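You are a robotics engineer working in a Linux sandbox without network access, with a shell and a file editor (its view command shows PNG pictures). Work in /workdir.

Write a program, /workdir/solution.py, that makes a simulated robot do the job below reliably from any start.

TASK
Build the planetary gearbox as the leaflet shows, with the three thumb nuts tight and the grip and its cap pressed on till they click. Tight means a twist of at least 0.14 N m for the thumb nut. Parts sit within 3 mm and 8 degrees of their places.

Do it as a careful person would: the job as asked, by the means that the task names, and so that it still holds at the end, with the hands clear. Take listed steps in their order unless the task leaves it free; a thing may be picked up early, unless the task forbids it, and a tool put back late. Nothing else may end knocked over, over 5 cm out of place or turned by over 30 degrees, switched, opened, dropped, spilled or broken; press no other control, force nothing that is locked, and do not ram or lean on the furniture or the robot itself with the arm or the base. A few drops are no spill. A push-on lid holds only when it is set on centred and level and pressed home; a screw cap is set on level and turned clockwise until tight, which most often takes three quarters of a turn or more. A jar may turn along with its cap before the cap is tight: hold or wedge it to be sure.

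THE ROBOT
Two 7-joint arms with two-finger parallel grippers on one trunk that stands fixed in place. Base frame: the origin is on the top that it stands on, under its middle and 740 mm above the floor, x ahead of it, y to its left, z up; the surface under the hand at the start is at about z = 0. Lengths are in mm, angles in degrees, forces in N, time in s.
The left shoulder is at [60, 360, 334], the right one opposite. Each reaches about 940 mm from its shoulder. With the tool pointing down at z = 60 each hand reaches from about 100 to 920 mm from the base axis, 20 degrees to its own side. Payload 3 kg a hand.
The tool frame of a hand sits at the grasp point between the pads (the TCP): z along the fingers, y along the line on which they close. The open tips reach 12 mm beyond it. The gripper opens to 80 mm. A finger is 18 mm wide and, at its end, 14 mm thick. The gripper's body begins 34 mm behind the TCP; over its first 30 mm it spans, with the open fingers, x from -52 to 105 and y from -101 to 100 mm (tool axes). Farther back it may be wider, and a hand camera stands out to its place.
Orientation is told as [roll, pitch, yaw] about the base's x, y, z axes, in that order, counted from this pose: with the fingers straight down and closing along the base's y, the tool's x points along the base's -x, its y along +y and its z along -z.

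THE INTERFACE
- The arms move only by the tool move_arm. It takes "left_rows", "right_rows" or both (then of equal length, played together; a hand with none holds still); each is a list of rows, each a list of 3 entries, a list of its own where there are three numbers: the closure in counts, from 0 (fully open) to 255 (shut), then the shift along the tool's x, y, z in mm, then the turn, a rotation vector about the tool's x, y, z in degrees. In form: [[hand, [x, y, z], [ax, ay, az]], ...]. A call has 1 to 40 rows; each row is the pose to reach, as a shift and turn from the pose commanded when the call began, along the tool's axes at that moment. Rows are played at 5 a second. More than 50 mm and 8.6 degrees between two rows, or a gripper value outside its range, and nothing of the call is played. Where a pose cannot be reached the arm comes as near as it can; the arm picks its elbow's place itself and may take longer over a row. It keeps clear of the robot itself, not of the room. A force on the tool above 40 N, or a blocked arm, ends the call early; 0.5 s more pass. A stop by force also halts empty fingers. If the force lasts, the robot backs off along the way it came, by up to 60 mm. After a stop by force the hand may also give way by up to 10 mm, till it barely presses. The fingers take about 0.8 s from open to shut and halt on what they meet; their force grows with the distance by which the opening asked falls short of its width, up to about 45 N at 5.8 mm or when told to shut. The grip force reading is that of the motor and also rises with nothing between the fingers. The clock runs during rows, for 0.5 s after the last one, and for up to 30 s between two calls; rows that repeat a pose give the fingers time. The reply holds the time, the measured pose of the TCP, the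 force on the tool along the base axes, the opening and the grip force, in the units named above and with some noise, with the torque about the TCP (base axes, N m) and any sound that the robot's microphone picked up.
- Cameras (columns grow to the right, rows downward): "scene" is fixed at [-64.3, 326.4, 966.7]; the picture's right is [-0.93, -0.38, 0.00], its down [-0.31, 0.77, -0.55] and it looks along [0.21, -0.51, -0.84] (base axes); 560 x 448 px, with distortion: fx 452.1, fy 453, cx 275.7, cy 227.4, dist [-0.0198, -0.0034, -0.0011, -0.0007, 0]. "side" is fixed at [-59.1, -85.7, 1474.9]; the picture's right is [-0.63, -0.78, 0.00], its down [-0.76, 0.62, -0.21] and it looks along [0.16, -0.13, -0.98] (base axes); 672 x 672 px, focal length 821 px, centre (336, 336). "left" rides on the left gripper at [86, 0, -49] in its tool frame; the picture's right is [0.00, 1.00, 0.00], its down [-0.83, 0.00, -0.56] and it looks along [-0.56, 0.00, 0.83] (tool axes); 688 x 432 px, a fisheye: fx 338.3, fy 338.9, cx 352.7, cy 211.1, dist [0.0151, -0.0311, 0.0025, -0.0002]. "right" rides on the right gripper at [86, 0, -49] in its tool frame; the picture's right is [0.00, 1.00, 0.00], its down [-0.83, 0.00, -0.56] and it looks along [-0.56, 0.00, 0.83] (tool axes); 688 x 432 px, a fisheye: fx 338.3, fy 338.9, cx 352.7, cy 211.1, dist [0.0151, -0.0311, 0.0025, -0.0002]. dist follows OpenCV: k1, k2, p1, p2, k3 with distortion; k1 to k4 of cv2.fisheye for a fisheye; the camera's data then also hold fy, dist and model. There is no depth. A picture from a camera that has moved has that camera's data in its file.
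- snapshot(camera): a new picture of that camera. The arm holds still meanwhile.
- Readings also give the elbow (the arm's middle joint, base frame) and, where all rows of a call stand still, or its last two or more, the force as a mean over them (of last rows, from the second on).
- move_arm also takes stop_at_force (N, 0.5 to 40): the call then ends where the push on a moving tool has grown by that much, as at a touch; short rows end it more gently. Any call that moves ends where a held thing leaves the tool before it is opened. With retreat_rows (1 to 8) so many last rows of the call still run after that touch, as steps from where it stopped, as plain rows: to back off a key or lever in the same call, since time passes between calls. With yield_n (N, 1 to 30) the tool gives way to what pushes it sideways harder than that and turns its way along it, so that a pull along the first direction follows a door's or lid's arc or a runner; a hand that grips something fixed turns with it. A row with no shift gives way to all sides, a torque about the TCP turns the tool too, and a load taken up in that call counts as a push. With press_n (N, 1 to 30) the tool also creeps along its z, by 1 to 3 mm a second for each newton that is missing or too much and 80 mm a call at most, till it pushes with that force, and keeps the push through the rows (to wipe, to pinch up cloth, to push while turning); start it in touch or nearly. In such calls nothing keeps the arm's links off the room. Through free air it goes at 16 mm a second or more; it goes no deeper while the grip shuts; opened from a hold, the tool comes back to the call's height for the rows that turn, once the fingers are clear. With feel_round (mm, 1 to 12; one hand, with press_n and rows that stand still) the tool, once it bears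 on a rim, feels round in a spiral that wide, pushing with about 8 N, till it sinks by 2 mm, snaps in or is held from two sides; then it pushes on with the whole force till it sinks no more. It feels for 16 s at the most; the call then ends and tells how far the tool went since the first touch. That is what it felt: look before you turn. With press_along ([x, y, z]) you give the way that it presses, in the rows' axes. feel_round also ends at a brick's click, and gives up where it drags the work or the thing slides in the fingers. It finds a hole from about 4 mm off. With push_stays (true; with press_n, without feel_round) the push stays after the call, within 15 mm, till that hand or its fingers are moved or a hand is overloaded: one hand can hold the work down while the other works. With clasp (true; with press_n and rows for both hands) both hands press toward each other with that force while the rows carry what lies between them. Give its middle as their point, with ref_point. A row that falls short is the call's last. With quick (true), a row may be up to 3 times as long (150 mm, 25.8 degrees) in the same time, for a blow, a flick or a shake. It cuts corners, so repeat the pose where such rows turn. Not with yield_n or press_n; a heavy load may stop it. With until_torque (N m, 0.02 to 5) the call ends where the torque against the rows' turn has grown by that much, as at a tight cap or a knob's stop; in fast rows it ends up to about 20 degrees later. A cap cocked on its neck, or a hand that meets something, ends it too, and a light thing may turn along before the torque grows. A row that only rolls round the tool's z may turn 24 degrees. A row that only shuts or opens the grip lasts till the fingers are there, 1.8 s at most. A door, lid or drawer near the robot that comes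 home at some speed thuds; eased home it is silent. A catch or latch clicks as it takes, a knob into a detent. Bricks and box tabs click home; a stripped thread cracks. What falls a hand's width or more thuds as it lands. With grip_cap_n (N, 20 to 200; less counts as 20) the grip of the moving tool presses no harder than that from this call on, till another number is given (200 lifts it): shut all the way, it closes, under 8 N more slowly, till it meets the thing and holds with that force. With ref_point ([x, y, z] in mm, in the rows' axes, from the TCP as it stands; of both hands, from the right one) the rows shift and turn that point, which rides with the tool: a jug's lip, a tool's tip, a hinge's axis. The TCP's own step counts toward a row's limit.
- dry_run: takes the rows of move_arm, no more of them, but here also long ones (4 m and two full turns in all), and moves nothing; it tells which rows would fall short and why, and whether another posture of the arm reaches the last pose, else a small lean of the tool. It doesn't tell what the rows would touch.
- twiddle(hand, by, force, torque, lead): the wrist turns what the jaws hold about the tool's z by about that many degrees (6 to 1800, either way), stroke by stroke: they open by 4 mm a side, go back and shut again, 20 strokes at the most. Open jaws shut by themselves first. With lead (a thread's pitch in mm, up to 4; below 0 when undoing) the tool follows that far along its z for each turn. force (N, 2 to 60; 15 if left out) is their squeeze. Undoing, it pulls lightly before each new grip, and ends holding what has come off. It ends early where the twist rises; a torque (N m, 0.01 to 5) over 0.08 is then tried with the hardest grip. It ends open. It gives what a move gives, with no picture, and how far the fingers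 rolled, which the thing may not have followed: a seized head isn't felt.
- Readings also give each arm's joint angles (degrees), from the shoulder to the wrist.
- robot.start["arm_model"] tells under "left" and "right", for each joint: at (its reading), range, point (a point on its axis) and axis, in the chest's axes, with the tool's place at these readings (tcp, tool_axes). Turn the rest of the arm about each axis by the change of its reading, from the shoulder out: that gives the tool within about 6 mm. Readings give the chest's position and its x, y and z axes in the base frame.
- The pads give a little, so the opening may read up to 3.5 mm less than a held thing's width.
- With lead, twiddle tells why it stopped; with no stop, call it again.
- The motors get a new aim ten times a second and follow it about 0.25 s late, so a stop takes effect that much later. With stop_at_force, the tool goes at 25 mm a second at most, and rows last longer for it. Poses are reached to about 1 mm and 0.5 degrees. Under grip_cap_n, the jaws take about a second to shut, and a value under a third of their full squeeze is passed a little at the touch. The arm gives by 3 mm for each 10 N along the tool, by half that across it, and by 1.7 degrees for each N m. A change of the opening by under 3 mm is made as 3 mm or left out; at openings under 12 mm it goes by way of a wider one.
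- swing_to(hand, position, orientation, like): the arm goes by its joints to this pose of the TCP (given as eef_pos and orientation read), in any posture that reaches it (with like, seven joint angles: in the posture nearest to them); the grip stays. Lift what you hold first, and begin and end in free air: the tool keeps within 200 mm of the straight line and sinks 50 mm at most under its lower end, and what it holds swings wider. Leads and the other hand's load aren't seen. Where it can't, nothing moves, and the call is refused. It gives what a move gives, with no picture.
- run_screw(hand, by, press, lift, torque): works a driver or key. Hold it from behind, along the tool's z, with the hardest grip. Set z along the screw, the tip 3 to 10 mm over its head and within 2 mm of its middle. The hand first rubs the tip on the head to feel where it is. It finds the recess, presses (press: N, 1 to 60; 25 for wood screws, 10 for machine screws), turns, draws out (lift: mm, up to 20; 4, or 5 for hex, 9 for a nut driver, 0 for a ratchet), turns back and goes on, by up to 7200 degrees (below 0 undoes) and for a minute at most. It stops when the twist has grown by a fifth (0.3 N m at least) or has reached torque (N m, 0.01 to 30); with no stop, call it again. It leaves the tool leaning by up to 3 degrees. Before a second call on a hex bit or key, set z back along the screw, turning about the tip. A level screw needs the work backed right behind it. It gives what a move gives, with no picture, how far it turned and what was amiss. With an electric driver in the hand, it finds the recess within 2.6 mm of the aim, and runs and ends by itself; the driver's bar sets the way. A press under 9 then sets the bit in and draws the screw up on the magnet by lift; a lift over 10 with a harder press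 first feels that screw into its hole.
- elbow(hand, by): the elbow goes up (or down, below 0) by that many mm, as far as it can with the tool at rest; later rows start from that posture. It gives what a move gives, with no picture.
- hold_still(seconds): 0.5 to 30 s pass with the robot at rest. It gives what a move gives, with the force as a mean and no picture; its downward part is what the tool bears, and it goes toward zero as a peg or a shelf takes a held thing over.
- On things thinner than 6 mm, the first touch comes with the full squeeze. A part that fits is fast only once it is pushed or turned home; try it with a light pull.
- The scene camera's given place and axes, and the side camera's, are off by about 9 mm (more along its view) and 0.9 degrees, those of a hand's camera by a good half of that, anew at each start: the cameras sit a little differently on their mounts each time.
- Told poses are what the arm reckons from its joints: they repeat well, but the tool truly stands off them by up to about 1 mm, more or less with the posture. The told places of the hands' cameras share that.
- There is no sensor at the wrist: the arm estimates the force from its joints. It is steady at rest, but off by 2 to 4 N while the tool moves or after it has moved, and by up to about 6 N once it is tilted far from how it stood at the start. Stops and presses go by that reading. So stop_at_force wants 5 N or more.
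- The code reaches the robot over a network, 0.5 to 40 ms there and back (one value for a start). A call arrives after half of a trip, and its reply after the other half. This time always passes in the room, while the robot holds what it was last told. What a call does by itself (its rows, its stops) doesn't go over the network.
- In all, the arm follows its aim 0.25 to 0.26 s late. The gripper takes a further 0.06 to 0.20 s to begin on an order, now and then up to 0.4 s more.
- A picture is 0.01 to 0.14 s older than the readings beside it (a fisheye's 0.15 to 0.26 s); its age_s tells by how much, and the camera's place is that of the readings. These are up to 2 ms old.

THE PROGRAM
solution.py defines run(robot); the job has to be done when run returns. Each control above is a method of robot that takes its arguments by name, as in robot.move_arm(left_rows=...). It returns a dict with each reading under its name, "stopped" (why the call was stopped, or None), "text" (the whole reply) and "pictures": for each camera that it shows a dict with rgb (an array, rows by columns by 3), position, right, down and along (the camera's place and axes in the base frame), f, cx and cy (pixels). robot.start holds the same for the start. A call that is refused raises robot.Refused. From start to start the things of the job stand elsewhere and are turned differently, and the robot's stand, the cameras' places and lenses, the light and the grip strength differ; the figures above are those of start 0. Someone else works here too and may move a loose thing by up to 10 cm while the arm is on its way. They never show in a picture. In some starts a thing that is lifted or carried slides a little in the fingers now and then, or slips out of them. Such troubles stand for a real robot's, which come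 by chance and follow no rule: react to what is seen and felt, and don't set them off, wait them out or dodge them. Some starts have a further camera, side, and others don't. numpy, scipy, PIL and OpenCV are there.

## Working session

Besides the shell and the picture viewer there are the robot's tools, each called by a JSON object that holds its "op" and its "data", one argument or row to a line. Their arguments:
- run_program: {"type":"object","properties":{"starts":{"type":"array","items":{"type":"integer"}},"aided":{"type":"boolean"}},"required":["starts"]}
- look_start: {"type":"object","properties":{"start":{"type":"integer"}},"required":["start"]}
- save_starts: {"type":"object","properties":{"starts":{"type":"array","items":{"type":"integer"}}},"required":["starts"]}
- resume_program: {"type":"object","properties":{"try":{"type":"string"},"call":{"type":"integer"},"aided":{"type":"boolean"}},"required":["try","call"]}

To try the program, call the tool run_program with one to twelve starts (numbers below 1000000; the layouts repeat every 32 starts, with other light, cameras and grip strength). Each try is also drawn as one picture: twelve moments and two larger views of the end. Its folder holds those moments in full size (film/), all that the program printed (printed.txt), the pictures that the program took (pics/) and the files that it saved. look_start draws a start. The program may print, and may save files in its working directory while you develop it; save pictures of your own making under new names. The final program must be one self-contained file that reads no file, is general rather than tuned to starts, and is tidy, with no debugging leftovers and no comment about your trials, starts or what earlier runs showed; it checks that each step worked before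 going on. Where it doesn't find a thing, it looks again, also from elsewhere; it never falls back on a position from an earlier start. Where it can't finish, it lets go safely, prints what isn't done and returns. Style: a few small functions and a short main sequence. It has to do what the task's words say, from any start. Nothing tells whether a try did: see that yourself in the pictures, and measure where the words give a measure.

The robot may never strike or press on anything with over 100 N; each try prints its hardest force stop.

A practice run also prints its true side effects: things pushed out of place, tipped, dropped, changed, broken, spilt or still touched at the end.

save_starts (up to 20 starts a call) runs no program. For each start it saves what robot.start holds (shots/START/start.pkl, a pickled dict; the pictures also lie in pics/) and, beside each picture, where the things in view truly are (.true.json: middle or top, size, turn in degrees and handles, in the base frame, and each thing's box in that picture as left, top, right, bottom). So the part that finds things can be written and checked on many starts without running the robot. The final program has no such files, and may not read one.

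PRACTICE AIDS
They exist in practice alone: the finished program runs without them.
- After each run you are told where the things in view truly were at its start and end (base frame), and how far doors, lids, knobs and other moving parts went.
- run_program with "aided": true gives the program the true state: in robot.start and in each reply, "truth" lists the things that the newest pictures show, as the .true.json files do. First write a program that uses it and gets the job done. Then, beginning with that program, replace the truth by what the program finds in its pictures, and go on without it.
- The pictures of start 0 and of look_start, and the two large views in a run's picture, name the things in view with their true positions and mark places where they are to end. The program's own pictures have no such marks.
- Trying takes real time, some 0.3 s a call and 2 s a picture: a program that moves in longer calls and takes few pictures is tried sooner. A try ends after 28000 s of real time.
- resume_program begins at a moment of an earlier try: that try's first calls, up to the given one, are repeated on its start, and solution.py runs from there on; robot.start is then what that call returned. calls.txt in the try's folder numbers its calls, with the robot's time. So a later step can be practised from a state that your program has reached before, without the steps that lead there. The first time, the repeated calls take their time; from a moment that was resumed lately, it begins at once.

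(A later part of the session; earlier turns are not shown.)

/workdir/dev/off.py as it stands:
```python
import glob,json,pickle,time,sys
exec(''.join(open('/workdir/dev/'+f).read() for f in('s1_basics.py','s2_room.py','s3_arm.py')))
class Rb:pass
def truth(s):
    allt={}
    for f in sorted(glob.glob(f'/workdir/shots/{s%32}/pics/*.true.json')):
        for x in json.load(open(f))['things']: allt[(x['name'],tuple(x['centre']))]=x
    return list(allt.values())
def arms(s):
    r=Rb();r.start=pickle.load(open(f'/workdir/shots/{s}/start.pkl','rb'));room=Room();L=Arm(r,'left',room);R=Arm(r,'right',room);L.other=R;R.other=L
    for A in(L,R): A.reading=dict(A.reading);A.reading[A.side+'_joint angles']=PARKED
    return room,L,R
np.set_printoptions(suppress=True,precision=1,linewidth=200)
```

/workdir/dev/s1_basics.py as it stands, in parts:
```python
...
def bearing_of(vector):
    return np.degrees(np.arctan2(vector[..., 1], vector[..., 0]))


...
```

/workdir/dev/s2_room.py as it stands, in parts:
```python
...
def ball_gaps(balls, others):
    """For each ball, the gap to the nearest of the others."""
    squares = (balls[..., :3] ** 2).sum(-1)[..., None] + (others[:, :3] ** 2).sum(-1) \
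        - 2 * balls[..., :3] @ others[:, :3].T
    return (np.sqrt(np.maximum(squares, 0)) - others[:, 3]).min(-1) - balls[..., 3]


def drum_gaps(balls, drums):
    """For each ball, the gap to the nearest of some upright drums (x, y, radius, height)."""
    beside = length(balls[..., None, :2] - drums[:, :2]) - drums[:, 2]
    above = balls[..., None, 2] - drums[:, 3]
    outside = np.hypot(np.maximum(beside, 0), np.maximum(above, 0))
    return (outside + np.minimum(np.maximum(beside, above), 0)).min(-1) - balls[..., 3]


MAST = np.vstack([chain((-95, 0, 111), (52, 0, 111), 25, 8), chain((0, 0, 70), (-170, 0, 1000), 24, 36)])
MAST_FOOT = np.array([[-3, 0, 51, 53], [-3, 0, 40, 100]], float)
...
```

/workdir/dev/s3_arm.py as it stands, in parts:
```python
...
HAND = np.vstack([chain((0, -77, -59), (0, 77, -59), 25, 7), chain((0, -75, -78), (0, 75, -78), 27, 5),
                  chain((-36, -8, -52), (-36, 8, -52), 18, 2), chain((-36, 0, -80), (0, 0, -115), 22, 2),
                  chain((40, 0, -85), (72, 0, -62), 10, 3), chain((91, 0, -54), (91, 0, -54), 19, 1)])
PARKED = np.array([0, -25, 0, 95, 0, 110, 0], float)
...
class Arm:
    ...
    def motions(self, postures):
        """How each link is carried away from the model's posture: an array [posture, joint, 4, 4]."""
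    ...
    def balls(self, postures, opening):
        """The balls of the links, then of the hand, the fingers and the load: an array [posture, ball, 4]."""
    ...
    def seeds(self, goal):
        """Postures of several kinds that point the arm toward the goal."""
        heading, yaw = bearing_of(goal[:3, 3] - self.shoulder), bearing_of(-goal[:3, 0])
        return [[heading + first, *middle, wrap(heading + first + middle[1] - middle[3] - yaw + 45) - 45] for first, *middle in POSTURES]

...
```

```bash
cd /workdir; grep -v "^#" runs/015_start23/out.txt | cut -c1-400
```

```text
CASE left [ 52.6  35.1  24.9 109.6 -22.1  40.    4.7]
 0.40 True [ 453.1  -120.16  274.49] [185.   161.23] got  
 0.46 True [ 434.42 -138.83  255.96] [172.98 161.68] got  
 0.52 True [ 414.19 -156.45  237.51] [164.39 166.82] got  
 0.58 True [ 392.48 -172.92  219.19] [176.97 176.68] got  
 0.64 True [ 369.35 -188.12  201.04] [166.95 165.53] got  
 0.70 True [ 344.9  -201.97  183.09] [171.03 144.89] got  
 0.76 True [ 319.21 -214.37  165.37] [195.01 126.42] got  
 0.82 True [ 292.36 -225.23  147.94] [220.22 110.55] got  
 0.88 True [ 264.48 -234.48  130.82] [237.28  86.01] got  
 0.94 True [ 235.65 -242.05  114.06] [253.09  63.21] got  
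 1.00 False [ 206.01 -247.87   97.69] [260.06  40.41] got  left hand would fall short: row 3 (row 3: the arm would meet the robot's body; short by 7.0 mm and 1.0 degrees; no clear posture reaches the last pose from here; it does with the tool turned by [-1.0, 15.0, 0.0] degrees about the base axes)
   line None [6.39 1.27 3.31] [ 51.8  34.7  25.2 109.6 -22.4  40.3   4.8] [263.19  45.23]
CASE left [ 69.7  69.1  14.   44.4 -14.2  67.7  -9.7]
 0.40 True [ 522.21 -165.03  215.71] [ 86.31 196.81] got  
 0.46 True [ 504.02 -197.43  204.8 ] [ 93.14 185.35] got  
 0.52 True [ 483.55 -228.58  193.52] [101.76 179.49] got  
 0.58 True [ 460.9  -258.31  181.9 ] [112.09 179.8 ] got  
 0.64 True [ 436.2  -286.44  169.96] [124.07 184.18] got  
 0.70 True [ 409.59 -312.82  157.73] [117.08 168.06] got  
 0.76 True [ 381.23 -337.3   145.24] [127.75 151.78] got  
 0.82 True [ 351.27 -359.76  132.53] [157.26 134.38] got  
 0.88 True [ 319.9  -380.07  119.61] [186.3  103.27] got  
 0.94 True [ 287.29 -398.13  106.53] [204.86  71.27] got  
 1.00 False [ 253.63 -413.88   93.31] [224.36  40.82] got  
   line None [-0.03 -0.12  0.39] [ 55.8  78.6  53.6  42.3 -54.5  75.6  -0.3] [224.92  40.67]
CASE right [ 53.8  55.1  30.2  78.4 -30.4  54.7 -29. ]
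 0.40 True [294.06 299.5  167.48] [218.09  43.81] got  
 0.46 True [288.44 305.15 158.46] [223.15  37.37] got  
 0.52 True [282.76 310.64 149.59] [228.57  31.51] got  
 0.58 True [277.04 315.97 140.87] [234.29  26.28] got  
 0.64 True [271.3  321.16 132.31] [237.41  21.69] got  
 0.70 True [265.57 326.19 123.93] [237.25  17.79] got  
 0.76 False [259.85 331.08 115.73] [237.39  14.59] got  
   line None [0.25 0.22 0.17] [ 54.2  49.2  26.6  81.7 -27.1  56.6 -17.8] [237.06  15.47]
 0.82 False [254.17 335.83 107.71] [237.81  12.1 ] got  
   line None [ 0.93 -0.43 -0.51] [ 53.   51.2  29.   80.8 -29.   56.5 -20.2] [236.78  14.55]
 0.88 False [248.55 340.43  99.88] [238.5   10.33] got  right hand would fall short: row 1 (row 1: the arm would meet the other arm; short by 11.0 mm and 4.0 degrees; no clear posture reaches the last pose from here; it does with the tool turned by [6.0, 14.0, 0.0] degrees about the base axes)
   line None [ 5.75 -4.53  7.62] [ 53.1  51.1  28.9  80.9 -29.1  56.4 -20. ] [237.39  14.01]
CASE right [ 132.5   13.4  -48.7  150.2 -153.7  -23.1  117. ]
 0.40 True [356.32 164.84 316.  ] [241.61 137.79] got [-10.72  -0.    10.86   0.02  -0.34   0.14   0.3 ] 
 0.46 True [312.64 170.11 284.32] [256.06 112.31] got [-14.27  -0.26  14.46   0.1    0.07   0.48  -0.5 ] 
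 0.52 True [268.5  167.18 252.63] [284.52 104.  ] got [-4.22 -0.22  4.37  0.08 -0.21  0.31  0.2 ] 
 0.58 True [225.37 155.91 221.75] [271.19 101.63] got [ 3.04  0.22 -2.93 -0.05 -0.3  -0.15  0.7 ] 
 0.64 True [184.72 136.54 192.57] [225.34  83.51] got  
 0.70 True [147.92 109.67 165.97] [184.9   52.17] got [-6.16 -0.9   6.08  0.71  2.13  0.92 -2.8 ] 
 0.76 True [116.17  76.29 142.79] [153.96   8.86] got [-6.21 -1.16  5.68  1.29  4.54  1.36 -5.7 ] 
 0.82 False [ 90.41  37.66 123.78] [128.72 -16.56] got  right hand would fall short: row 2, 3, 4 (row 2: the arm would meet the robot's body; short by 11.0 mm and 2.0 degrees; no clear posture reaches the last pose from here; it does with the tool turned by [-28.0, 12.0, 2.0] degrees about the base axes)
   line None [18.39 27.84 14.42] [ 113.1    7.1  -39.2  145.1 -123.6   -3.8   92.1] [148.81  -0.79]
CASE right [ 117.3   15.9  -47.   148.  -150.3  -23.9  -46.1]
 0.40 True [379.41 135.81 332.09] [232.66 206.57] got [-9.88  0.14 10.    0.18  0.62 -0.18 -0.04] 
 0.46 True [346.14 142.38 298.96] [245.84 167.04] got [-13.14  -0.07  13.26   0.1   -0.34  -0.15   0.28] 
 0.52 True [311.35 142.09 265.57] [268.08 131.96] got [-16.4   -0.19  16.52   0.12  -0.1    0.28   0.11] 
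 0.58 True [276.27 134.54 232.76] [274.97 111.37] got [-19.77  -0.4   19.88   0.15  -0.47   0.7    0.03] 
 0.64 True [242.15 119.67 201.43] [286.72 110.32] got [-5.13 -0.52  5.14  0.47  1.27  0.53 -1.54] 
 0.70 True [210.23  97.75 172.53] [246.09 111.3 ] got [-8.99 -0.93  8.8   0.79  2.11  0.96 -3.02] 
 0.76 True [181.65  69.4  146.97] [211.99  73.96] got [-4.55 -0.74  4.06  0.71  2.05  0.49 -3.  ] 
 0.82 True [157.35  35.57 125.6 ] [178.59  39.65] got  
 0.88 True [138.09  -2.55 109.18] [147.03   6.07] got  
 0.94 True [124.33 -43.54  98.3 ] [135.42  11.16] got  
 1.00 True [116.21 -85.85  93.38] [144.68  30.01] got  
CASE left [-145.3   49.1   86.1  168.8  -84.1   49.3  -40.1]
 0.40 True [263.85 576.93  45.98] [ 79.71 152.62] got [ 2.52 -3.1  -2.02  0.18  2.46 -2.62 -1.5 ] 
 0.46 True [264.46 568.38  44.73] [ 76.67 143.7 ] got [ 2.16 -3.12 -1.66  0.32  1.95 -2.83 -1.08] 
 0.52 True [265.94 560.08  44.71] [ 77.77 134.69] got [ 1.7  -3.14 -1.2   0.36  1.75 -2.64 -0.76] 
 0.58 True [268.2  552.15  45.91] [ 82.97 125.75] got [ 1.53 -3.16 -0.83  0.31  1.74 -2.74 -0.84] 
 0.64 True [271.15 544.66  48.31] [ 92.2  116.89] got  
 0.70 True [274.66 537.7   51.89] [105.36 108.12] got  
 0.76 False [278.64 531.32  56.6 ] [122.29  99.45] got  left hand would fall short: row 1 (row 1: the arm would meet the robot's body; short by 9.0 mm and 3.0 degrees; another posture of the arm reaches the last pose)
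   line None [-4.04  6.78 -5.  ] [-128.4   38.2   75.8  161.5  -73.3   52.5  -37.1] [104.41 108.4 ]
```

```bash
cd /workdir/dev; python3 - <<'E'
s=open('s3_arm.py').read()
s=s.replace("""        heading, yaw = bearing_of(goal[:3, 3] - self.shoulder), bearing_of(-goal[:3, 0])
""","""        heading, yaw = self.axes[0, 2] * bearing_of(np.array([goal[:3, 3] - self.shoulder, -goal[:3, 0]]))
""")
open('s3_arm.py','w').write(s)
E
cat > t9.py <<'E'
exec(open('/workdir/dev/off.py').read())
room,L,R=arms(23)
names=[]
for j,g in L.body.items(): names+=[f'L{j}.{k}' for k in range(len(g))]
names+=[f'H{k}' for k in range(len(HAND))]+['f']*12
for A,q in((L,[51.8,34.7,25.2,109.6,-22.4,40.3,4.8]),(L,[69.7,69.1,14.,44.4,-14.2,67.7,-9.7]),(L,[55.8,78.6,53.6,42.3,-54.5,75.6,-0.3]),(R,[53.1,51.1,28.9,80.9,-29.1,56.4,-20.]),(R,[113.1,7.1,-39.2,145.1,-123.6,-3.8,92.1]),(L,[-128.4,38.2,75.8,161.5,-73.3,52.5,-37.1])):
    B=A.balls([q],36)[0];O=A.other.balls(PARKED,80)[0];T=A.motions(q)[0,6]@A.tool
    print(A.side,q,T[:3,3],'x',T[:3,0],'z',T[:3,2])
    for n,g in(('mast',ball_gaps(B,MAST)),('mastfoot',drum_gaps(B,MAST_FOOT)),('other',ball_gaps(B,O)),('otherfoot',drum_gaps(B,A.other.foot)),('ownfoot',np.r_[[999]*9,drum_gaps(B[9:],A.foot)]),('floor',B[:,2]-B[:,3])):
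        k=g.argmin();print('    ',n,'%.0f'%g[k],names[k],B[k],end=';')
    print()
E
python3 t9.py
```

```text
left [51.8, 34.7, 25.2, 109.6, -22.4, 40.3, 4.8] [ 212.7 -247.1  102. ] x [-0.1  1.  -0. ] z [ 0. -0. -1.]
     mast 174 L3.0 [130.4 133.1 564.7  57. ];     mastfoot 208 H19 [ 205.4 -156.2  155.7   19. ];     other 52 L6.0 [ 211.4 -246.5  347.    47. ];     otherfoot 45 H0 [ 135.6 -252.9  160.6   25. ];     ownfoot 308 L5.0 [212.2  36.1 537.1  57. ];     floor 91 f [ 187.5 -245.    97.9    7. ];
left [69.7, 69.1, 14.0, 44.4, -14.2, 67.7, -9.7] [ 253.6 -413.9   93.3] x [-0.  1.  0.] z [ 0.  0. -1.]
     mast 80 L3.0 [101.7  35.4 384.4  57. ];     mastfoot 236 L3.0 [101.7  35.4 384.4  57. ];     other 75 L5.7 [ 238.6 -327.1  300.3   50. ];     otherfoot 41 H0 [ 176.6 -413.9  152.2   25. ];     ownfoot 329 L5.0 [191.6 -53.6 414.1  57. ];     floor 82 f [ 228.6 -417.9   89.3    7. ];
left [55.8, 78.6, 53.6, 42.3, -54.5, 75.6, -0.3] [ 253.4 -414.    94. ] x [ 0.  1. -0.] z [ 0. -0. -1.]
     mast 132 L3.0 [152.5  47.4 391.8  57. ];     mastfoot 223 L3.2 [216.4  69.6 305.   57. ];     other 87 L6.0 [ 253.3 -413.1  339.    47. ];     otherfoot 41 H0 [ 176.4 -413.6  153.    25. ];     ownfoot 327 L5.0 [251.9 -34.4 374.3  57. ];     floor 83 f [ 228.4 -409.9   90.     7. ];
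right [53.1, 51.1, 28.9, 80.9, -29.1, 56.4, -20.0] [254.3 335.6 107.1] x [ 0.3 -0.9  0. ] z [ 0. -0. -1.]
     mast 164 L3.2 [154.3 -87.5 496.9  57. ];     mastfoot 293 L5.5 [177.8 214.8 341.2  48. ];     other 14 L5.6 [173.7 253.  314.3  48. ];     otherfoot 46 H6 [180.4 311.  164.9  25. ];     ownfoot 330 L5.0 [243.2   6.9 488.2  57. ];     floor 96 f [229.5 330.8 102.6   7. ];
right [113.1, 7.1, -39.2, 145.1, -123.6, -3.8, 92.1] [108.6  65.3 138. ] x [ 0.3 -0.9 -0.4] z [ 0.1  0.4 -0.9]
     mast -1 H11 [ 27.7  13.2 187.6  27. ];     mastfoot 45 H6 [ 28.4  21.1 170.2  25. ];     other 175 H14 [ 85.6  61.6 222.6  22. ];     otherfoot 212 H12 [ 97.   75.8 199.8  18. ];     ownfoot 187 L5.3 [ 154.7 -116.   446.3   48. ];     floor 119 f [ 87.1  57.6 126.4   7. ];
left [-128.4, 38.2, 75.8, 161.5, -73.3, 52.5, -37.1] [274.3 538.6  51.7] x [-0.6  0.8  0.2] z [-0.3  0.  -1. ]
     mast 239 L1.2 [  6.5 317.9 334.   60. ];     mastfoot 303 L1.2 [  6.5 317.9 334.   60. ];     other 492 L1.2 [  6.5 317.9 334.   60. ];     otherfoot 563 L1.2 [  6.5 317.9 334.   60. ];     ownfoot 127 H0 [230.6 492.5 125.   25. ];     floor 35 f [294.8 550.3  41.8   7. ];
```

```bash
cd /workdir; ls dev runs; wc -l dev/s*.py
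```

```text
dev:
ba.py
cal23_left.pkl
cal23_right.pkl
cam.py
devlib.py
e1.py
e10.py
e11.py
e2.py
e3.py
e4.py
e5.py
e6.py
e7.py
e8.py
e9.py
lay.py
layouts.pkl
lib0.py
mk.sh
mont.py
off.py
ovl.py
plan.py
plan.txt
plan1.txt
plan2.txt
prof.py
s1_basics.py
s2_room.py
s2b_parts.py
s3_arm.py
s4_sight.py
s5_bench.py
s6_work.py
shapefit.py
t1.py
t2.py
t3.py
t4.py
t5.py
t6.py
t7.py
t8.py
t9.py
vis.py

runs:
003_start0
004_start23
005_start23
006_start23
007_start23
008_start23
009_start37
009_start39
009_start47
009_start48
009_start53
009_start63
010_start23
010_start39
010_start47
010_start48
010_start53
010_start63
011_start2
011_start23
012_start2
012_start23
013_start23
014_start64
014_start67
014_start68
014_start69
014_start70
014_start74
014_start76
014_start80
014_start83
014_start85
014_start88
014_start93
015_start23
   68 dev/s1_basics.py
   48 dev/s2_room.py
  110 dev/s2b_parts.py
  248 dev/s3_arm.py
  222 dev/s4_sight.py
  153 dev/s5_bench.py
  191 dev/s6_work.py
   40 dev/shapefit.py
 1080 total
```

```bash
cd /workdir/dev; cat s1_basics.py s2_room.py s2b_parts.py
```

```text
"""Builds the planetary gearbox of the leaflet with two arms and their hand cameras.

Lengths are in mm and angles in degrees; a pose is a 4 x 4 matrix in the base frame.
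"""
import copy
from dataclasses import dataclass

import cv2
import numpy as np
from scipy import ndimage
from scipy.optimize import least_squares
from scipy.spatial.transform import Rotation

UP = np.array([0.0, 0.0, 1.0])


class Trouble(Exception):
    """A step did not work out; it may be tried again."""


def frame(position=(0, 0, 0), rotvec=(0, 0, 0)):
    result = np.eye(4)
    result[:3, :3] = Rotation.from_rotvec(rotvec, degrees=True).as_matrix()
    result[:3, 3] = position
    return result


def tool_pose(position, yaw=0.0, pitch=0.0, roll=0.0):
    """The tool's pose for an orientation as the robot tells it."""
    result = frame(position)
    result[:3, :3] = Rotation.from_euler("xyz", [roll, pitch, yaw], degrees=True).as_matrix() * [-1, 1, -1]
    return result


MOUNT = np.array([[0, -0.8269, -0.5623, 86], [1, 0, 0, 0], [0, -0.5623, 0.8269, -49], [0, 0, 0, 1]])


def viewing_pose(eye, target, yaw):
    """The tool's pose that has its camera at the eye, looking at the target, turned by about that yaw."""
    along = np.subtract(target, eye) / length(np.subtract(target, eye))
    down = np.cross(along, polar(1, yaw + 90))
    down /= length(down)
    camera = frame(eye)
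    camera[:3, :3] = np.transpose([np.cross(down, along), down, along])
    return camera @ np.linalg.inv(MOUNT)


def carry(pose, points):
    return np.asarray(points, float) @ pose[:3, :3].T + pose[:3, 3]


def polar(radius, angle, height=0.0):
    radius, angle, height = np.broadcast_arrays(radius, np.radians(angle), height)
    return np.stack([radius * np.cos(angle), radius * np.sin(angle), height], -1)


def bearing_of(vector):
    return np.degrees(np.arctan2(vector[..., 1], vector[..., 0]))


def wrap(angle, period=360.0):
    return (angle + period / 2) % period - period / 2


def length(vectors):
    return np.linalg.norm(vectors, axis=-1)


# ---------------------------------------------------------------- what the arms must keep clear of

def chain(start, end, radius, count):
    """Balls (x, y, z, radius) in a row."""
    return np.c_[np.linspace(start, end, count), np.full(count, radius)]


def ball_gaps(balls, others):
    """For each ball, the gap to the nearest of the others."""
    squares = (balls[..., :3] ** 2).sum(-1)[..., None] + (others[:, :3] ** 2).sum(-1) \
        - 2 * balls[..., :3] @ others[:, :3].T
    return (np.sqrt(np.maximum(squares, 0)) - others[:, 3]).min(-1) - balls[..., 3]


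def drum_gaps(balls, drums):
    """For each ball, the gap to the nearest of some upright drums (x, y, radius, height)."""
    beside = length(balls[..., None, :2] - drums[:, :2]) - drums[:, 2]
    above = balls[..., None, 2] - drums[:, 3]
    outside = np.hypot(np.maximum(beside, 0), np.maximum(above, 0))
    return (outside + np.minimum(np.maximum(beside, above), 0)).min(-1) - balls[..., 3]


MAST = np.vstack([chain((-95, 0, 111), (52, 0, 111), 25, 8), chain((0, 0, 70), (-170, 0, 1000), 24, 36)])
MAST_FOOT = np.array([[-3, 0, 51, 53], [-3, 0, 40, 100]], float)
LEAFLET_SLOPE = np.array([-0.81, 0.0, 0.587])
LEAFLET_HEIGHT, LEAFLET_WIDTH = 265, 420


class Room:
    """The walls, the clutter along the table's far edge, the leaflet and what stands on the table."""

    def __init__(self):
        self.wall = 650.0
        self.leaflet, self.leaflet_reach = frame((430, 0, 0)), 600.0
        self.drums = np.zeros((1, 4))

    def leaflet_gaps(self, points):
        depth, aside, height = np.moveaxis(carry(np.linalg.inv(self.leaflet), points), -1, 0)
        return np.maximum.reduce([LEAFLET_SLOPE[0] * depth + LEAFLET_SLOPE[2] * height,
                                  height - LEAFLET_HEIGHT, abs(aside) - self.leaflet_reach])

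    def gaps(self, balls):
        x, y, z, radius = np.moveaxis(balls, -1, 0)
        clutter = np.maximum(610 - x, z - 75)
        nearest = np.minimum.reduce([790 - x, self.wall - y, self.leaflet_gaps(balls[..., :3]), clutter]) - radius
        return np.minimum.reduce([nearest, 3 * (z - radius), drum_gaps(balls, self.drums)])


# ---------------------------------------------------------------- the parts, as sets of convex solids

def block(x, y, z):
    return np.array(np.meshgrid(x, y, z), float).reshape(3, -1).T


def drum(*rims, at=(0, 0, 0)):
    """A round solid through these rims (radius, height)."""
    return np.vstack([polar(radius, np.arange(0, 360, 10), height) for radius, height in rims]) + at


def around(count, *solids):
    return [carry(frame(rotvec=360 * k / count * UP), solid) for k in range(count) for solid in solids]


def hoop(inner, outer, heights, count):
    return around(count, np.vstack([polar(r, np.array([-180, 0, 180]) / count, z) for r in (inner, outer) for z in heights]))


def tooth(*sections):
    """A gear's tooth through these sections (radius, half its width), from root to tip; both its ends are ridged."""
    flanks = [block([radius], (-half, half), (2.3, 11.6)) for radius, half in sections]
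    return np.vstack(flanks + [block([sections[0][0], sections[1][0]], [0], (0, 14.2))])


@dataclass(eq=False)
class Kind:
    name: str
    hue: str
    solids: list
    radius: float
    height: float
    waist: float           # the height at which it shows widest from above
    blob: tuple            # the inner and outer radius of its colour there
    holds: tuple = ()      # the tool's poses for holding it, in its own frame
    width: float = 0       # what the fingers span then
    period: float = 30     # it looks the same when turned by this
    trials: int = 1        # how many turns to try within the period; 1 for what is round
    rest: float = 0        # the height of its underside where it is laid out
    drums: tuple = ()      # upright drums (x, y, radius, height) that enclose it

    def __post_init__(self):
        self.drums = self.drums or [(0, 0, self.radius, self.height)]


def from_above(height):
    return [tool_pose(height * UP)]


GEAR = [drum((17, 0), (17, 14))] + around(12, tooth((16, 3.2), (21.2, 2.2), (23.8, 0.7)))
LUG = carry(frame(rotvec=45 * UP), block((80, 103.7), (-9.8, 9.8), (1, 4)))
LOBE = np.vstack([block([21], (-6.3, 6.3), (15.3, 26.4)), block([23.9], (-2.4, 2.4), (15.3, 26.4))])
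SPOKE = drum((11.1, 18), (11.1, 26), at=(42, 0, 0)), drum((6.6, 0), (6.6, 18), at=(42, 0, 0)), block((0, 42), (-7.3, 7.3), (18, 26))

PLATE = Kind("base plate", "black", [drum((85.5, 1), (85.5, 14.7))], 86, 15, 12, (0, 85))
BASE = Kind("base", "black", PLATE.solids + around(4, LUG), 104, 60, 12, (0, 85))
BEARING = Kind("bearing", "pink", hoop(6.1, 9.1, [7], 18), 11, 7, 7, (5, 9), from_above(8.5), 22, rest=15)
SUN = Kind("sun gear", "yellow", GEAR + [drum((8.9, 14), (8.9, 32.5)), drum((5.9, 32), (5.9, 43.7), (4.9, 44.7))],
           24, 45, 9, (0, 20), from_above(28), 18, trials=6, drums=[(0, 0, 24, 14), (0, 0, 9, 45)])
PLANET = Kind("planet gear", "teal", GEAR + [drum((12.9, 14), (12.9, 23.8))], 24, 24, 11, (0, 20), from_above(27.5), 26, trials=6,
              drums=[(0, 0, 24, 14), (0, 0, 13, 24)])
RING = Kind("ring gear", "orange", hoop(67, 77, (0, 14.7), 36) + around(36, tooth((68, 4.5), (63.4, 2.7), (60.5, 1.2))),
            77, 15, 10, (64, 77), [tool_pose(polar(68.7, 5, 18), yaw) for yaw in (95, -85)], 16.7, period=10, trials=5,
            drums=[(x, y, 10, 15) for x, y, _ in polar(68.5, np.arange(0, 360, 10))])
BRIDGE = Kind("bridge", "white", [drum((17.1, 18), (17.1, 26))] + around(3, *SPOKE),
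              53, 26, 25, (10, 17), [tool_pose((24.7, 0, 30.5), yaw) for yaw in (0, 180)], 14.6, period=120, trials=20,
              drums=[(0, 0, 17, 26)] + [(x, y, 11, 26) for r in (24, 42) for x, y, _ in polar(r, [0, 120, 240])])
NUT = Kind("thumb nut", "yellow", [drum((12.3, 4), (12.3, 13.4)), drum((7, 0), (7, 4))], 12.5, 14, 9, (0, 12), from_above(15.5), 24.6)
GRIP = Kind("grip", "red", [drum((23.1, 15.3), (23.1, 26.4)), drum((10, 0), (10, 16)), drum((6, 26), (6, 35))] + around(12, LOBE),
            24, 35, 22, (0, 23), from_above(28.5), 47.8, trials=6, drums=[(0, 0, 24, 27), (0, 0, 6, 35)])
CAP = Kind("cap", "black", [drum((10.9, 0), (10.9, 10.9), (7.4, 14.4))], 11, 15, 8, (0, 11), from_above(15.5), 22)
COUNTS = {RING: 1, BRIDGE: 1, GRIP: 1, SUN: 1, PLANET: 3, BEARING: 4, NUT: 3, CAP: 1}


@dataclass(eq=False)
class Part:
    kind: Kind
    pose: np.ndarray
    score: float = 1.0
    distance: float = 0.0  # from which it was seen

    @property
    def place(self):
        return self.pose[:2, 3]



@dataclass(eq=False)
class Seat:
    kind: Kind
    pose: np.ndarray       # in the base's frame
    entry: float           # the height of the part's underside where it first meets something
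    short: float = 0       # lowering ends this much above its place

    @property
    def release(self):
        return frame(self.short * UP) @ self.pose

    @property
    def lift(self):
        """From there up to where it is clear of the posts and all else."""
        return max(self.entry, 60) + 16 - self.release[2, 3]


POSTS = polar(42, [0, 120, 240])
SEATS = ([Seat(BEARING, frame(14.5 * UP), 22, 3.5)] + [Seat(BEARING, frame(post + 14.5 * UP), 60, 6.5) for post in POSTS]
         + [Seat(SUN, frame(13.7 * UP), 22)] + [Seat(PLANET, frame(post + 13.7 * UP, 15 * UP), 60) for post in POSTS]
         + [Seat(RING, frame(12 * UP), 28), Seat(BRIDGE, frame(21 * UP), 60)]
         + [Seat(NUT, frame(post + 47.3 * UP), 60, 7.2) for post in POSTS]
         + [Seat(GRIP, frame(48 * UP), 59, 1.3), Seat(CAP, frame(74.8 * UP), 83, 1.3)])
```

```bash
cd /workdir/dev; cat s3_arm.py
```

```text
# ---------------------------------------------------------------- one arm

HAND = np.vstack([chain((0, -77, -59), (0, 77, -59), 25, 7), chain((0, -75, -78), (0, 75, -78), 27, 5),
                  chain((-36, -8, -52), (-36, 8, -52), 18, 2), chain((-36, 0, -80), (0, 0, -115), 22, 2),
                  chain((40, 0, -85), (72, 0, -62), 10, 3), chain((91, 0, -54), (91, 0, -54), 19, 1)])
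PARKED = np.array([0, -25, 0, 95, 0, 110, 0], float)
EASY = np.array([0, 10, 0, 130, 0, 40, 0], float)
POSTURES = [(swivel, lean, -swivel, 130, 0, 45) for swivel, lean in ((0, 15), (25, 25), (-25, 25), (55, 35), (-55, 35), (85, 50), (-85, 50))] \
    + [(10, 20, 0, 158, 148, 0), (-10, 20, 0, 158, -148, 0)]  # with the wrist turned over, for places near the arm's foot
LIFT = 70


def fingers(opening):
    return np.vstack([chain((x, side * (opening / 2 + 7), 4), (x, side * (opening / 2 + 7), -8), 7, 2)
                      for x in (-4, 4) for side in (-1, 1)]
                     + [chain((0, side * (opening / 2 + 13), -19), (0, side * (opening / 2 + 17), -29), 11, 2)
                        for side in (-1, 1)])


class Arm:
    """Kinematics, planning and moves of one arm."""

    def __init__(self, robot, side, room):
        self.robot, self.side, self.room = robot, side, room
        self.other = None
        self.reading = robot.start
        self.aim = self.pose
        self.closure = 0
        self.load = np.zeros((0, 4))
        self.mount, self.base = MOUNT, None
        model = robot.start["arm_model"][side]
        chest = np.array(robot.start["chest position"])
        self.zero = np.array(model["at"])
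        self.low, self.high = np.array(model["range"]).T
        self.points = np.array(model["point"]) + chest
        self.axes = np.array(model["axis"]) / length(np.array(model["axis"]))[:, None]
        self.tool = frame(np.array(model["tcp"]) + chest)
        self.tool[:3, :3] = Rotation.from_matrix(np.transpose(model["tool_axes"])).as_matrix()
        self.shoulder = self.points[0]
        self.body = self.link_balls()
        x, y = self.shoulder[:2]
        self.foot = np.array([[x, y, 74, 60], [x, y, 64, 140], [x, y, 57, 330], [x - 70, y, 96, 25],
                              [x - 55, y, 80, 100]])

    def link_balls(self):
        """Balls round the links in the model's posture, under the number of the joint that carries them."""
        point, axis = self.points, self.axes
        forearm = axis[4] * np.sign(axis[4] @ (point[3] - point[4]))
        return {1: chain(point[0] - 68 * axis[1], point[0] + 68 * axis[1], 60, 3),
                2: chain(0.6 * point[0] + 0.4 * point[2], 0.15 * point[0] + 0.85 * point[2], 58, 3),
                3: chain(point[3] - 55 * axis[3], point[3] + 55 * axis[3], 57, 3),
                5: np.vstack([chain(point[4] + 300 * forearm, point[4] + 200 * forearm, 57, 3),
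                              chain(point[4] + 140 * forearm + 60 * axis[5], point[4] + 75 * axis[5], 48, 4),
                              chain(point[4], point[4], 50, 1)]),
                6: chain(carry(self.tool, (0, 0, -245)), carry(self.tool, (0, 0, -135)), 47, 4)}

    # ---- kinematics

    def motions(self, postures):
        """How each link is carried away from the model's posture: an array [posture, joint, 4, 4]."""
        angles = np.radians(np.atleast_2d(postures) - self.zero)[..., None, None]
        cross = np.cross(np.eye(3), self.axes[:, None])
        turns = np.eye(3) + np.sin(angles) * cross + (1 - np.cos(angles)) * (cross @ cross)
        result = np.zeros(turns.shape[:2] + (4, 4))
        result[..., :3, :3] = turns
        result[..., :3, 3] = self.points - np.einsum("njab,jb->nja", turns, self.points)
        result[..., 3, 3] = 1
        for joint in range(1, 7):
            result[:, joint] = result[:, joint - 1] @ result[:, joint]
        return result

    def solve(self, goals, seeds):
        """Postures near the seeds for these tool poses, and whether each gets there."""
        postures = np.array(seeds, float)
        for _ in range(30):
            motions = self.motions(postures)
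            tools = motions[:, 6] @ self.tool
            turn = Rotation.from_matrix(goals[:, :3, :3] @ tools[:, :3, :3].transpose(0, 2, 1)).as_rotvec()
            miss = np.c_[goals[:, :3, 3] - tools[:, :3, 3], 200 * turn]
            axes = np.einsum("njab,jb->nja", motions[..., :3, :3], self.axes)
            points = np.einsum("njab,jb->nja", motions[..., :3, :3], self.points) + motions[..., :3, 3]
            rates = np.concatenate([np.cross(axes, tools[:, None, :3, 3] - points), 200 * axes], -1)
            rates *= np.where(self.slack(postures) < 2.01, 0.2, 1.0)[..., None]
            normal = rates.transpose(0, 2, 1) @ rates + 30 * np.eye(6)
            step = np.degrees(rates @ np.linalg.solve(normal, miss[..., None]))[..., 0]
            step *= np.minimum(1, 25 / (np.abs(step).max(1, keepdims=True) + 1e-9))
            postures = np.clip(postures + step, self.low + 2, self.high - 2)
        return postures, length(miss) < 0.3

    def slack(self, postures):
        return np.minimum(postures - self.low, self.high - postures)

    def balls(self, postures, opening):
        """The balls of the links, then of the hand, the fingers and the load: an array [posture, ball, 4]."""
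        motions = self.motions(postures)
        hand = np.vstack([HAND, fingers(opening), self.load])
        groups = {**self.body, 7: np.c_[carry(self.tool, hand[:, :3]), hand[:, 3]]}
        centres = [group[:, :3] @ motions[:, joint - 1, :3, :3].transpose(0, 2, 1) + motions[:, joint - 1, None, :3, 3]
                   for joint, group in groups.items()]
        centres = np.concatenate(centres, 1)
        radii = np.concatenate([group[:, 3] for group in groups.values()])
        return np.concatenate([centres, np.broadcast_to(radii[:, None], centres.shape[:2] + (1,))], -1)

    def clearance(self, postures, opening, other_posture):
        """The least gap to the room and the least gap to the robot itself, for each posture."""
        balls = self.balls(postures, opening)
        upper = len(self.body[1]) + len(self.body[2]) + len(self.body[3])
        wrist = upper + len(self.body[5]) - 3
        others = np.vstack([MAST, self.other.balls(other_posture, 80)[0]])
        own = length(balls[:, wrist:, None, :3] - balls[:, None, :6, :3]) - balls[:, wrist:, None, 3] - balls[:, None, :6, 3]
        feet = drum_gaps(balls[:, upper:], np.vstack([MAST_FOOT, self.foot, self.other.foot]))
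        return self.room.gaps(balls).min(1), np.minimum.reduce([ball_gaps(balls, others).min(1), own.min((1, 2)), feet.min(1)])

    # ---- planning

    def seeds(self, goal):
        """Postures of several kinds that point the arm toward the goal."""
        heading, yaw = self.axes[0, 2] * bearing_of(np.array([goal[:3, 3] - self.shoulder, -goal[:3, 0]]))
        return [[heading + first, *middle, wrap(heading + first + middle[1] - middle[3] - yaw + 45) - 45] for first, *middle in POSTURES]

    def options(self, goals, opening=80, lift=0, costs=0.0):
        """Ways to stand at the goals while the other arm is parked, the best first:
        (cost, number of the goal, posture that much above it)."""
        seeds = np.array([self.seeds(goal) for goal in goals])
        numbers = np.repeat(np.arange(len(goals)), seeds.shape[1])
        postures, reached = self.solve(np.array(goals)[numbers], seeds.reshape(-1, 7))
        numbers, postures = numbers[reached], postures[reached]
        if not len(numbers):
            return []
        above, reached = self.solve(frame(lift * UP) @ np.array(goals)[numbers], postures)
        room, robot = np.minimum(self.clearance(postures, opening, PARKED), self.clearance(above, opening, PARKED))
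        cost = np.broadcast_to(costs, len(goals))[numbers] + np.maximum(self.strain(postures), self.strain(above)) \
            + (np.maximum(10 - room, 0) / 4) ** 2 + (np.maximum(35 - robot, 0) / 10) ** 2
        return [(cost[k], numbers[k], above[k]) for k in np.argsort(cost) if reached[k] and room[k] > 0 and robot[k] > -6]

    def strain(self, postures):
        """Grows near the joints' limits and in twisted postures."""
        cramped = np.maximum([20, 20, 20, 14, 20, 25, 30] - self.slack(postures), 0) / 9
        return (cramped ** 2).sum(1) + ((postures - EASY) / [200, 120, 70, 400, 60, 200, 150]) ** 2 @ np.ones(7)

    def is_free(self, start, end):
        """Whether the straight way of the joints is clear; near its ends it may be as tight as they are."""
        postures = np.linspace(start, end, int(np.abs(end - start).max() / 3) + 3)
        gaps = np.array(self.clearance(postures, self.opening, self.other.posture))
        tips = (self.motions(postures)[:, 6] @ self.tool)[:, :3, 3]
        need = np.minimum(gaps[:, :1] - 2 + 0.1 * length(tips - tips[0]), gaps[:, -1:] - 2 + 0.1 * length(tips - tips[-1]))
        return (gaps >= np.minimum(need, [[35], [15]])).all()

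    def route(self, end):
        """Postures to go through on a clear way to the given one."""
        start = self.posture
        if self.is_free(start, end):
            return [end]
        random = np.random.default_rng(0)
        for spread in np.linspace(0, 1, 120):
            raised = [posture + (PARKED - posture) * [0, 1, 1, 1, 1, 1, 0] * random.uniform(0.1, 0.3 + spread)
                      + random.normal(0, 30 * spread, 7) for posture in (start, end)]
            first, second = np.clip(raised, self.low + 5, self.high - 5)
            for way in ([(first + second) / 2, end], [first, second, end]):
                if all(self.is_free(a, b) for a, b in zip([start] + way, way)):
                    return way
        raise Trouble(f"the {self.side} arm has no clear way")

    # ---- moves

    def sensed(self, name):
        return np.array(self.reading[f"{self.side}_{name}"], float)

    @property
    def posture(self):
        return self.sensed("joint angles")

    @property
    def opening(self):
        return float(self.sensed("grip_width"))

    @property
    def pose(self):
        return tool_pose(self.sensed("eef_pos"), *self.sensed("orientation")[::-1])

    def swing(self, end):
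        """Goes to a posture through free air."""
        for stop in self.route(end):
            start = self.posture
            for posture in np.linspace(start, stop, int(np.abs(stop - start).max() / 70) + 2)[1:]:
                goal = self.motions(posture)[0, 6] @ self.tool
                angles = Rotation.from_matrix(goal[:3, :3] * [-1, 1, -1]).as_euler("xyz", degrees=True)
                try:
                    self.reading = self.robot.swing_to(hand=self.side, position=goal[:3, 3].tolist(),
                                                       orientation=angles.tolist(), like=posture.tolist())
                except self.robot.Refused as refusal:
                    raise Trouble(f"the {self.side} arm can't swing there: {refusal}")
                self.aim = self.pose if self.reading["stopped"] else goal
                if self.reading["stopped"]:
                    raise Trouble(self.reading["stopped"])

    def rows_to(self, goal, step=40.0, rest=0):
        change = np.linalg.inv(self.aim) @ goal
        shift, turn = change[:3, 3], Rotation.from_matrix(change[:3, :3]).as_rotvec(degrees=True)
        count = int(min(max(length(shift) / step, length(turn) / 8), 38 - rest)) + 1
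        shares = [k / count for k in range(1, count + 1)] + [1] * rest
        return [[self.closure, (share * shift).tolist(), (share * turn).tolist()] for share in shares]

    def play(self, rows, **options):
        self.reading = self.robot.move_arm(**{f"{self.side}_rows": rows}, **options)
        return self.reading["stopped"]

    def line(self, goal, step=40.0, rest=0, **options):
        """Goes straight to a pose; returns why it stopped early, if it did."""
        stopped = self.play(self.rows_to(goal, step, rest), **options)
        self.aim = self.pose if stopped else goal
        return stopped

    def shift(self, offset, step=40.0, rest=0, **options):
        return self.line(frame(offset) @ self.aim, step, rest, **options)

    def can_reach(self, goal):
        return "fall short" not in self.robot.dry_run(**{f"{self.side}_rows": self.rows_to(goal, 15)})["text"]

    def grip(self, opening, **options):
        self.closure = int(round(255 * (1 - opening / 80)))
        self.play([[self.closure, [0, 0, 0], [0, 0, 0]]] * 3, **options)

    def go_above(self, goals, lift=0, opening=80):
        """Swings to the handiest of these poses, or that much above it, and returns the pose."""
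        for _, number, posture in self.options(goals, opening, lift)[:3]:
            try:
                self.swing(posture)
                return goals[number]
            except Trouble:
                if self.reading["stopped"]:
                    raise
        raise Trouble(f"the {self.side} arm can't get there")

    def look(self):
        self.reading = self.robot.hold_still(seconds=0.5)
        picture = self.robot.snapshot(camera=self.side)["pictures"][self.side]
        return View(picture, self.pose, self.mount, self.opening)

    @property
    def is_parked(self):
        return np.abs(self.posture - PARKED).max() < 10

    def park(self):
        if not self.is_parked:
            self.swing(PARKED)
```

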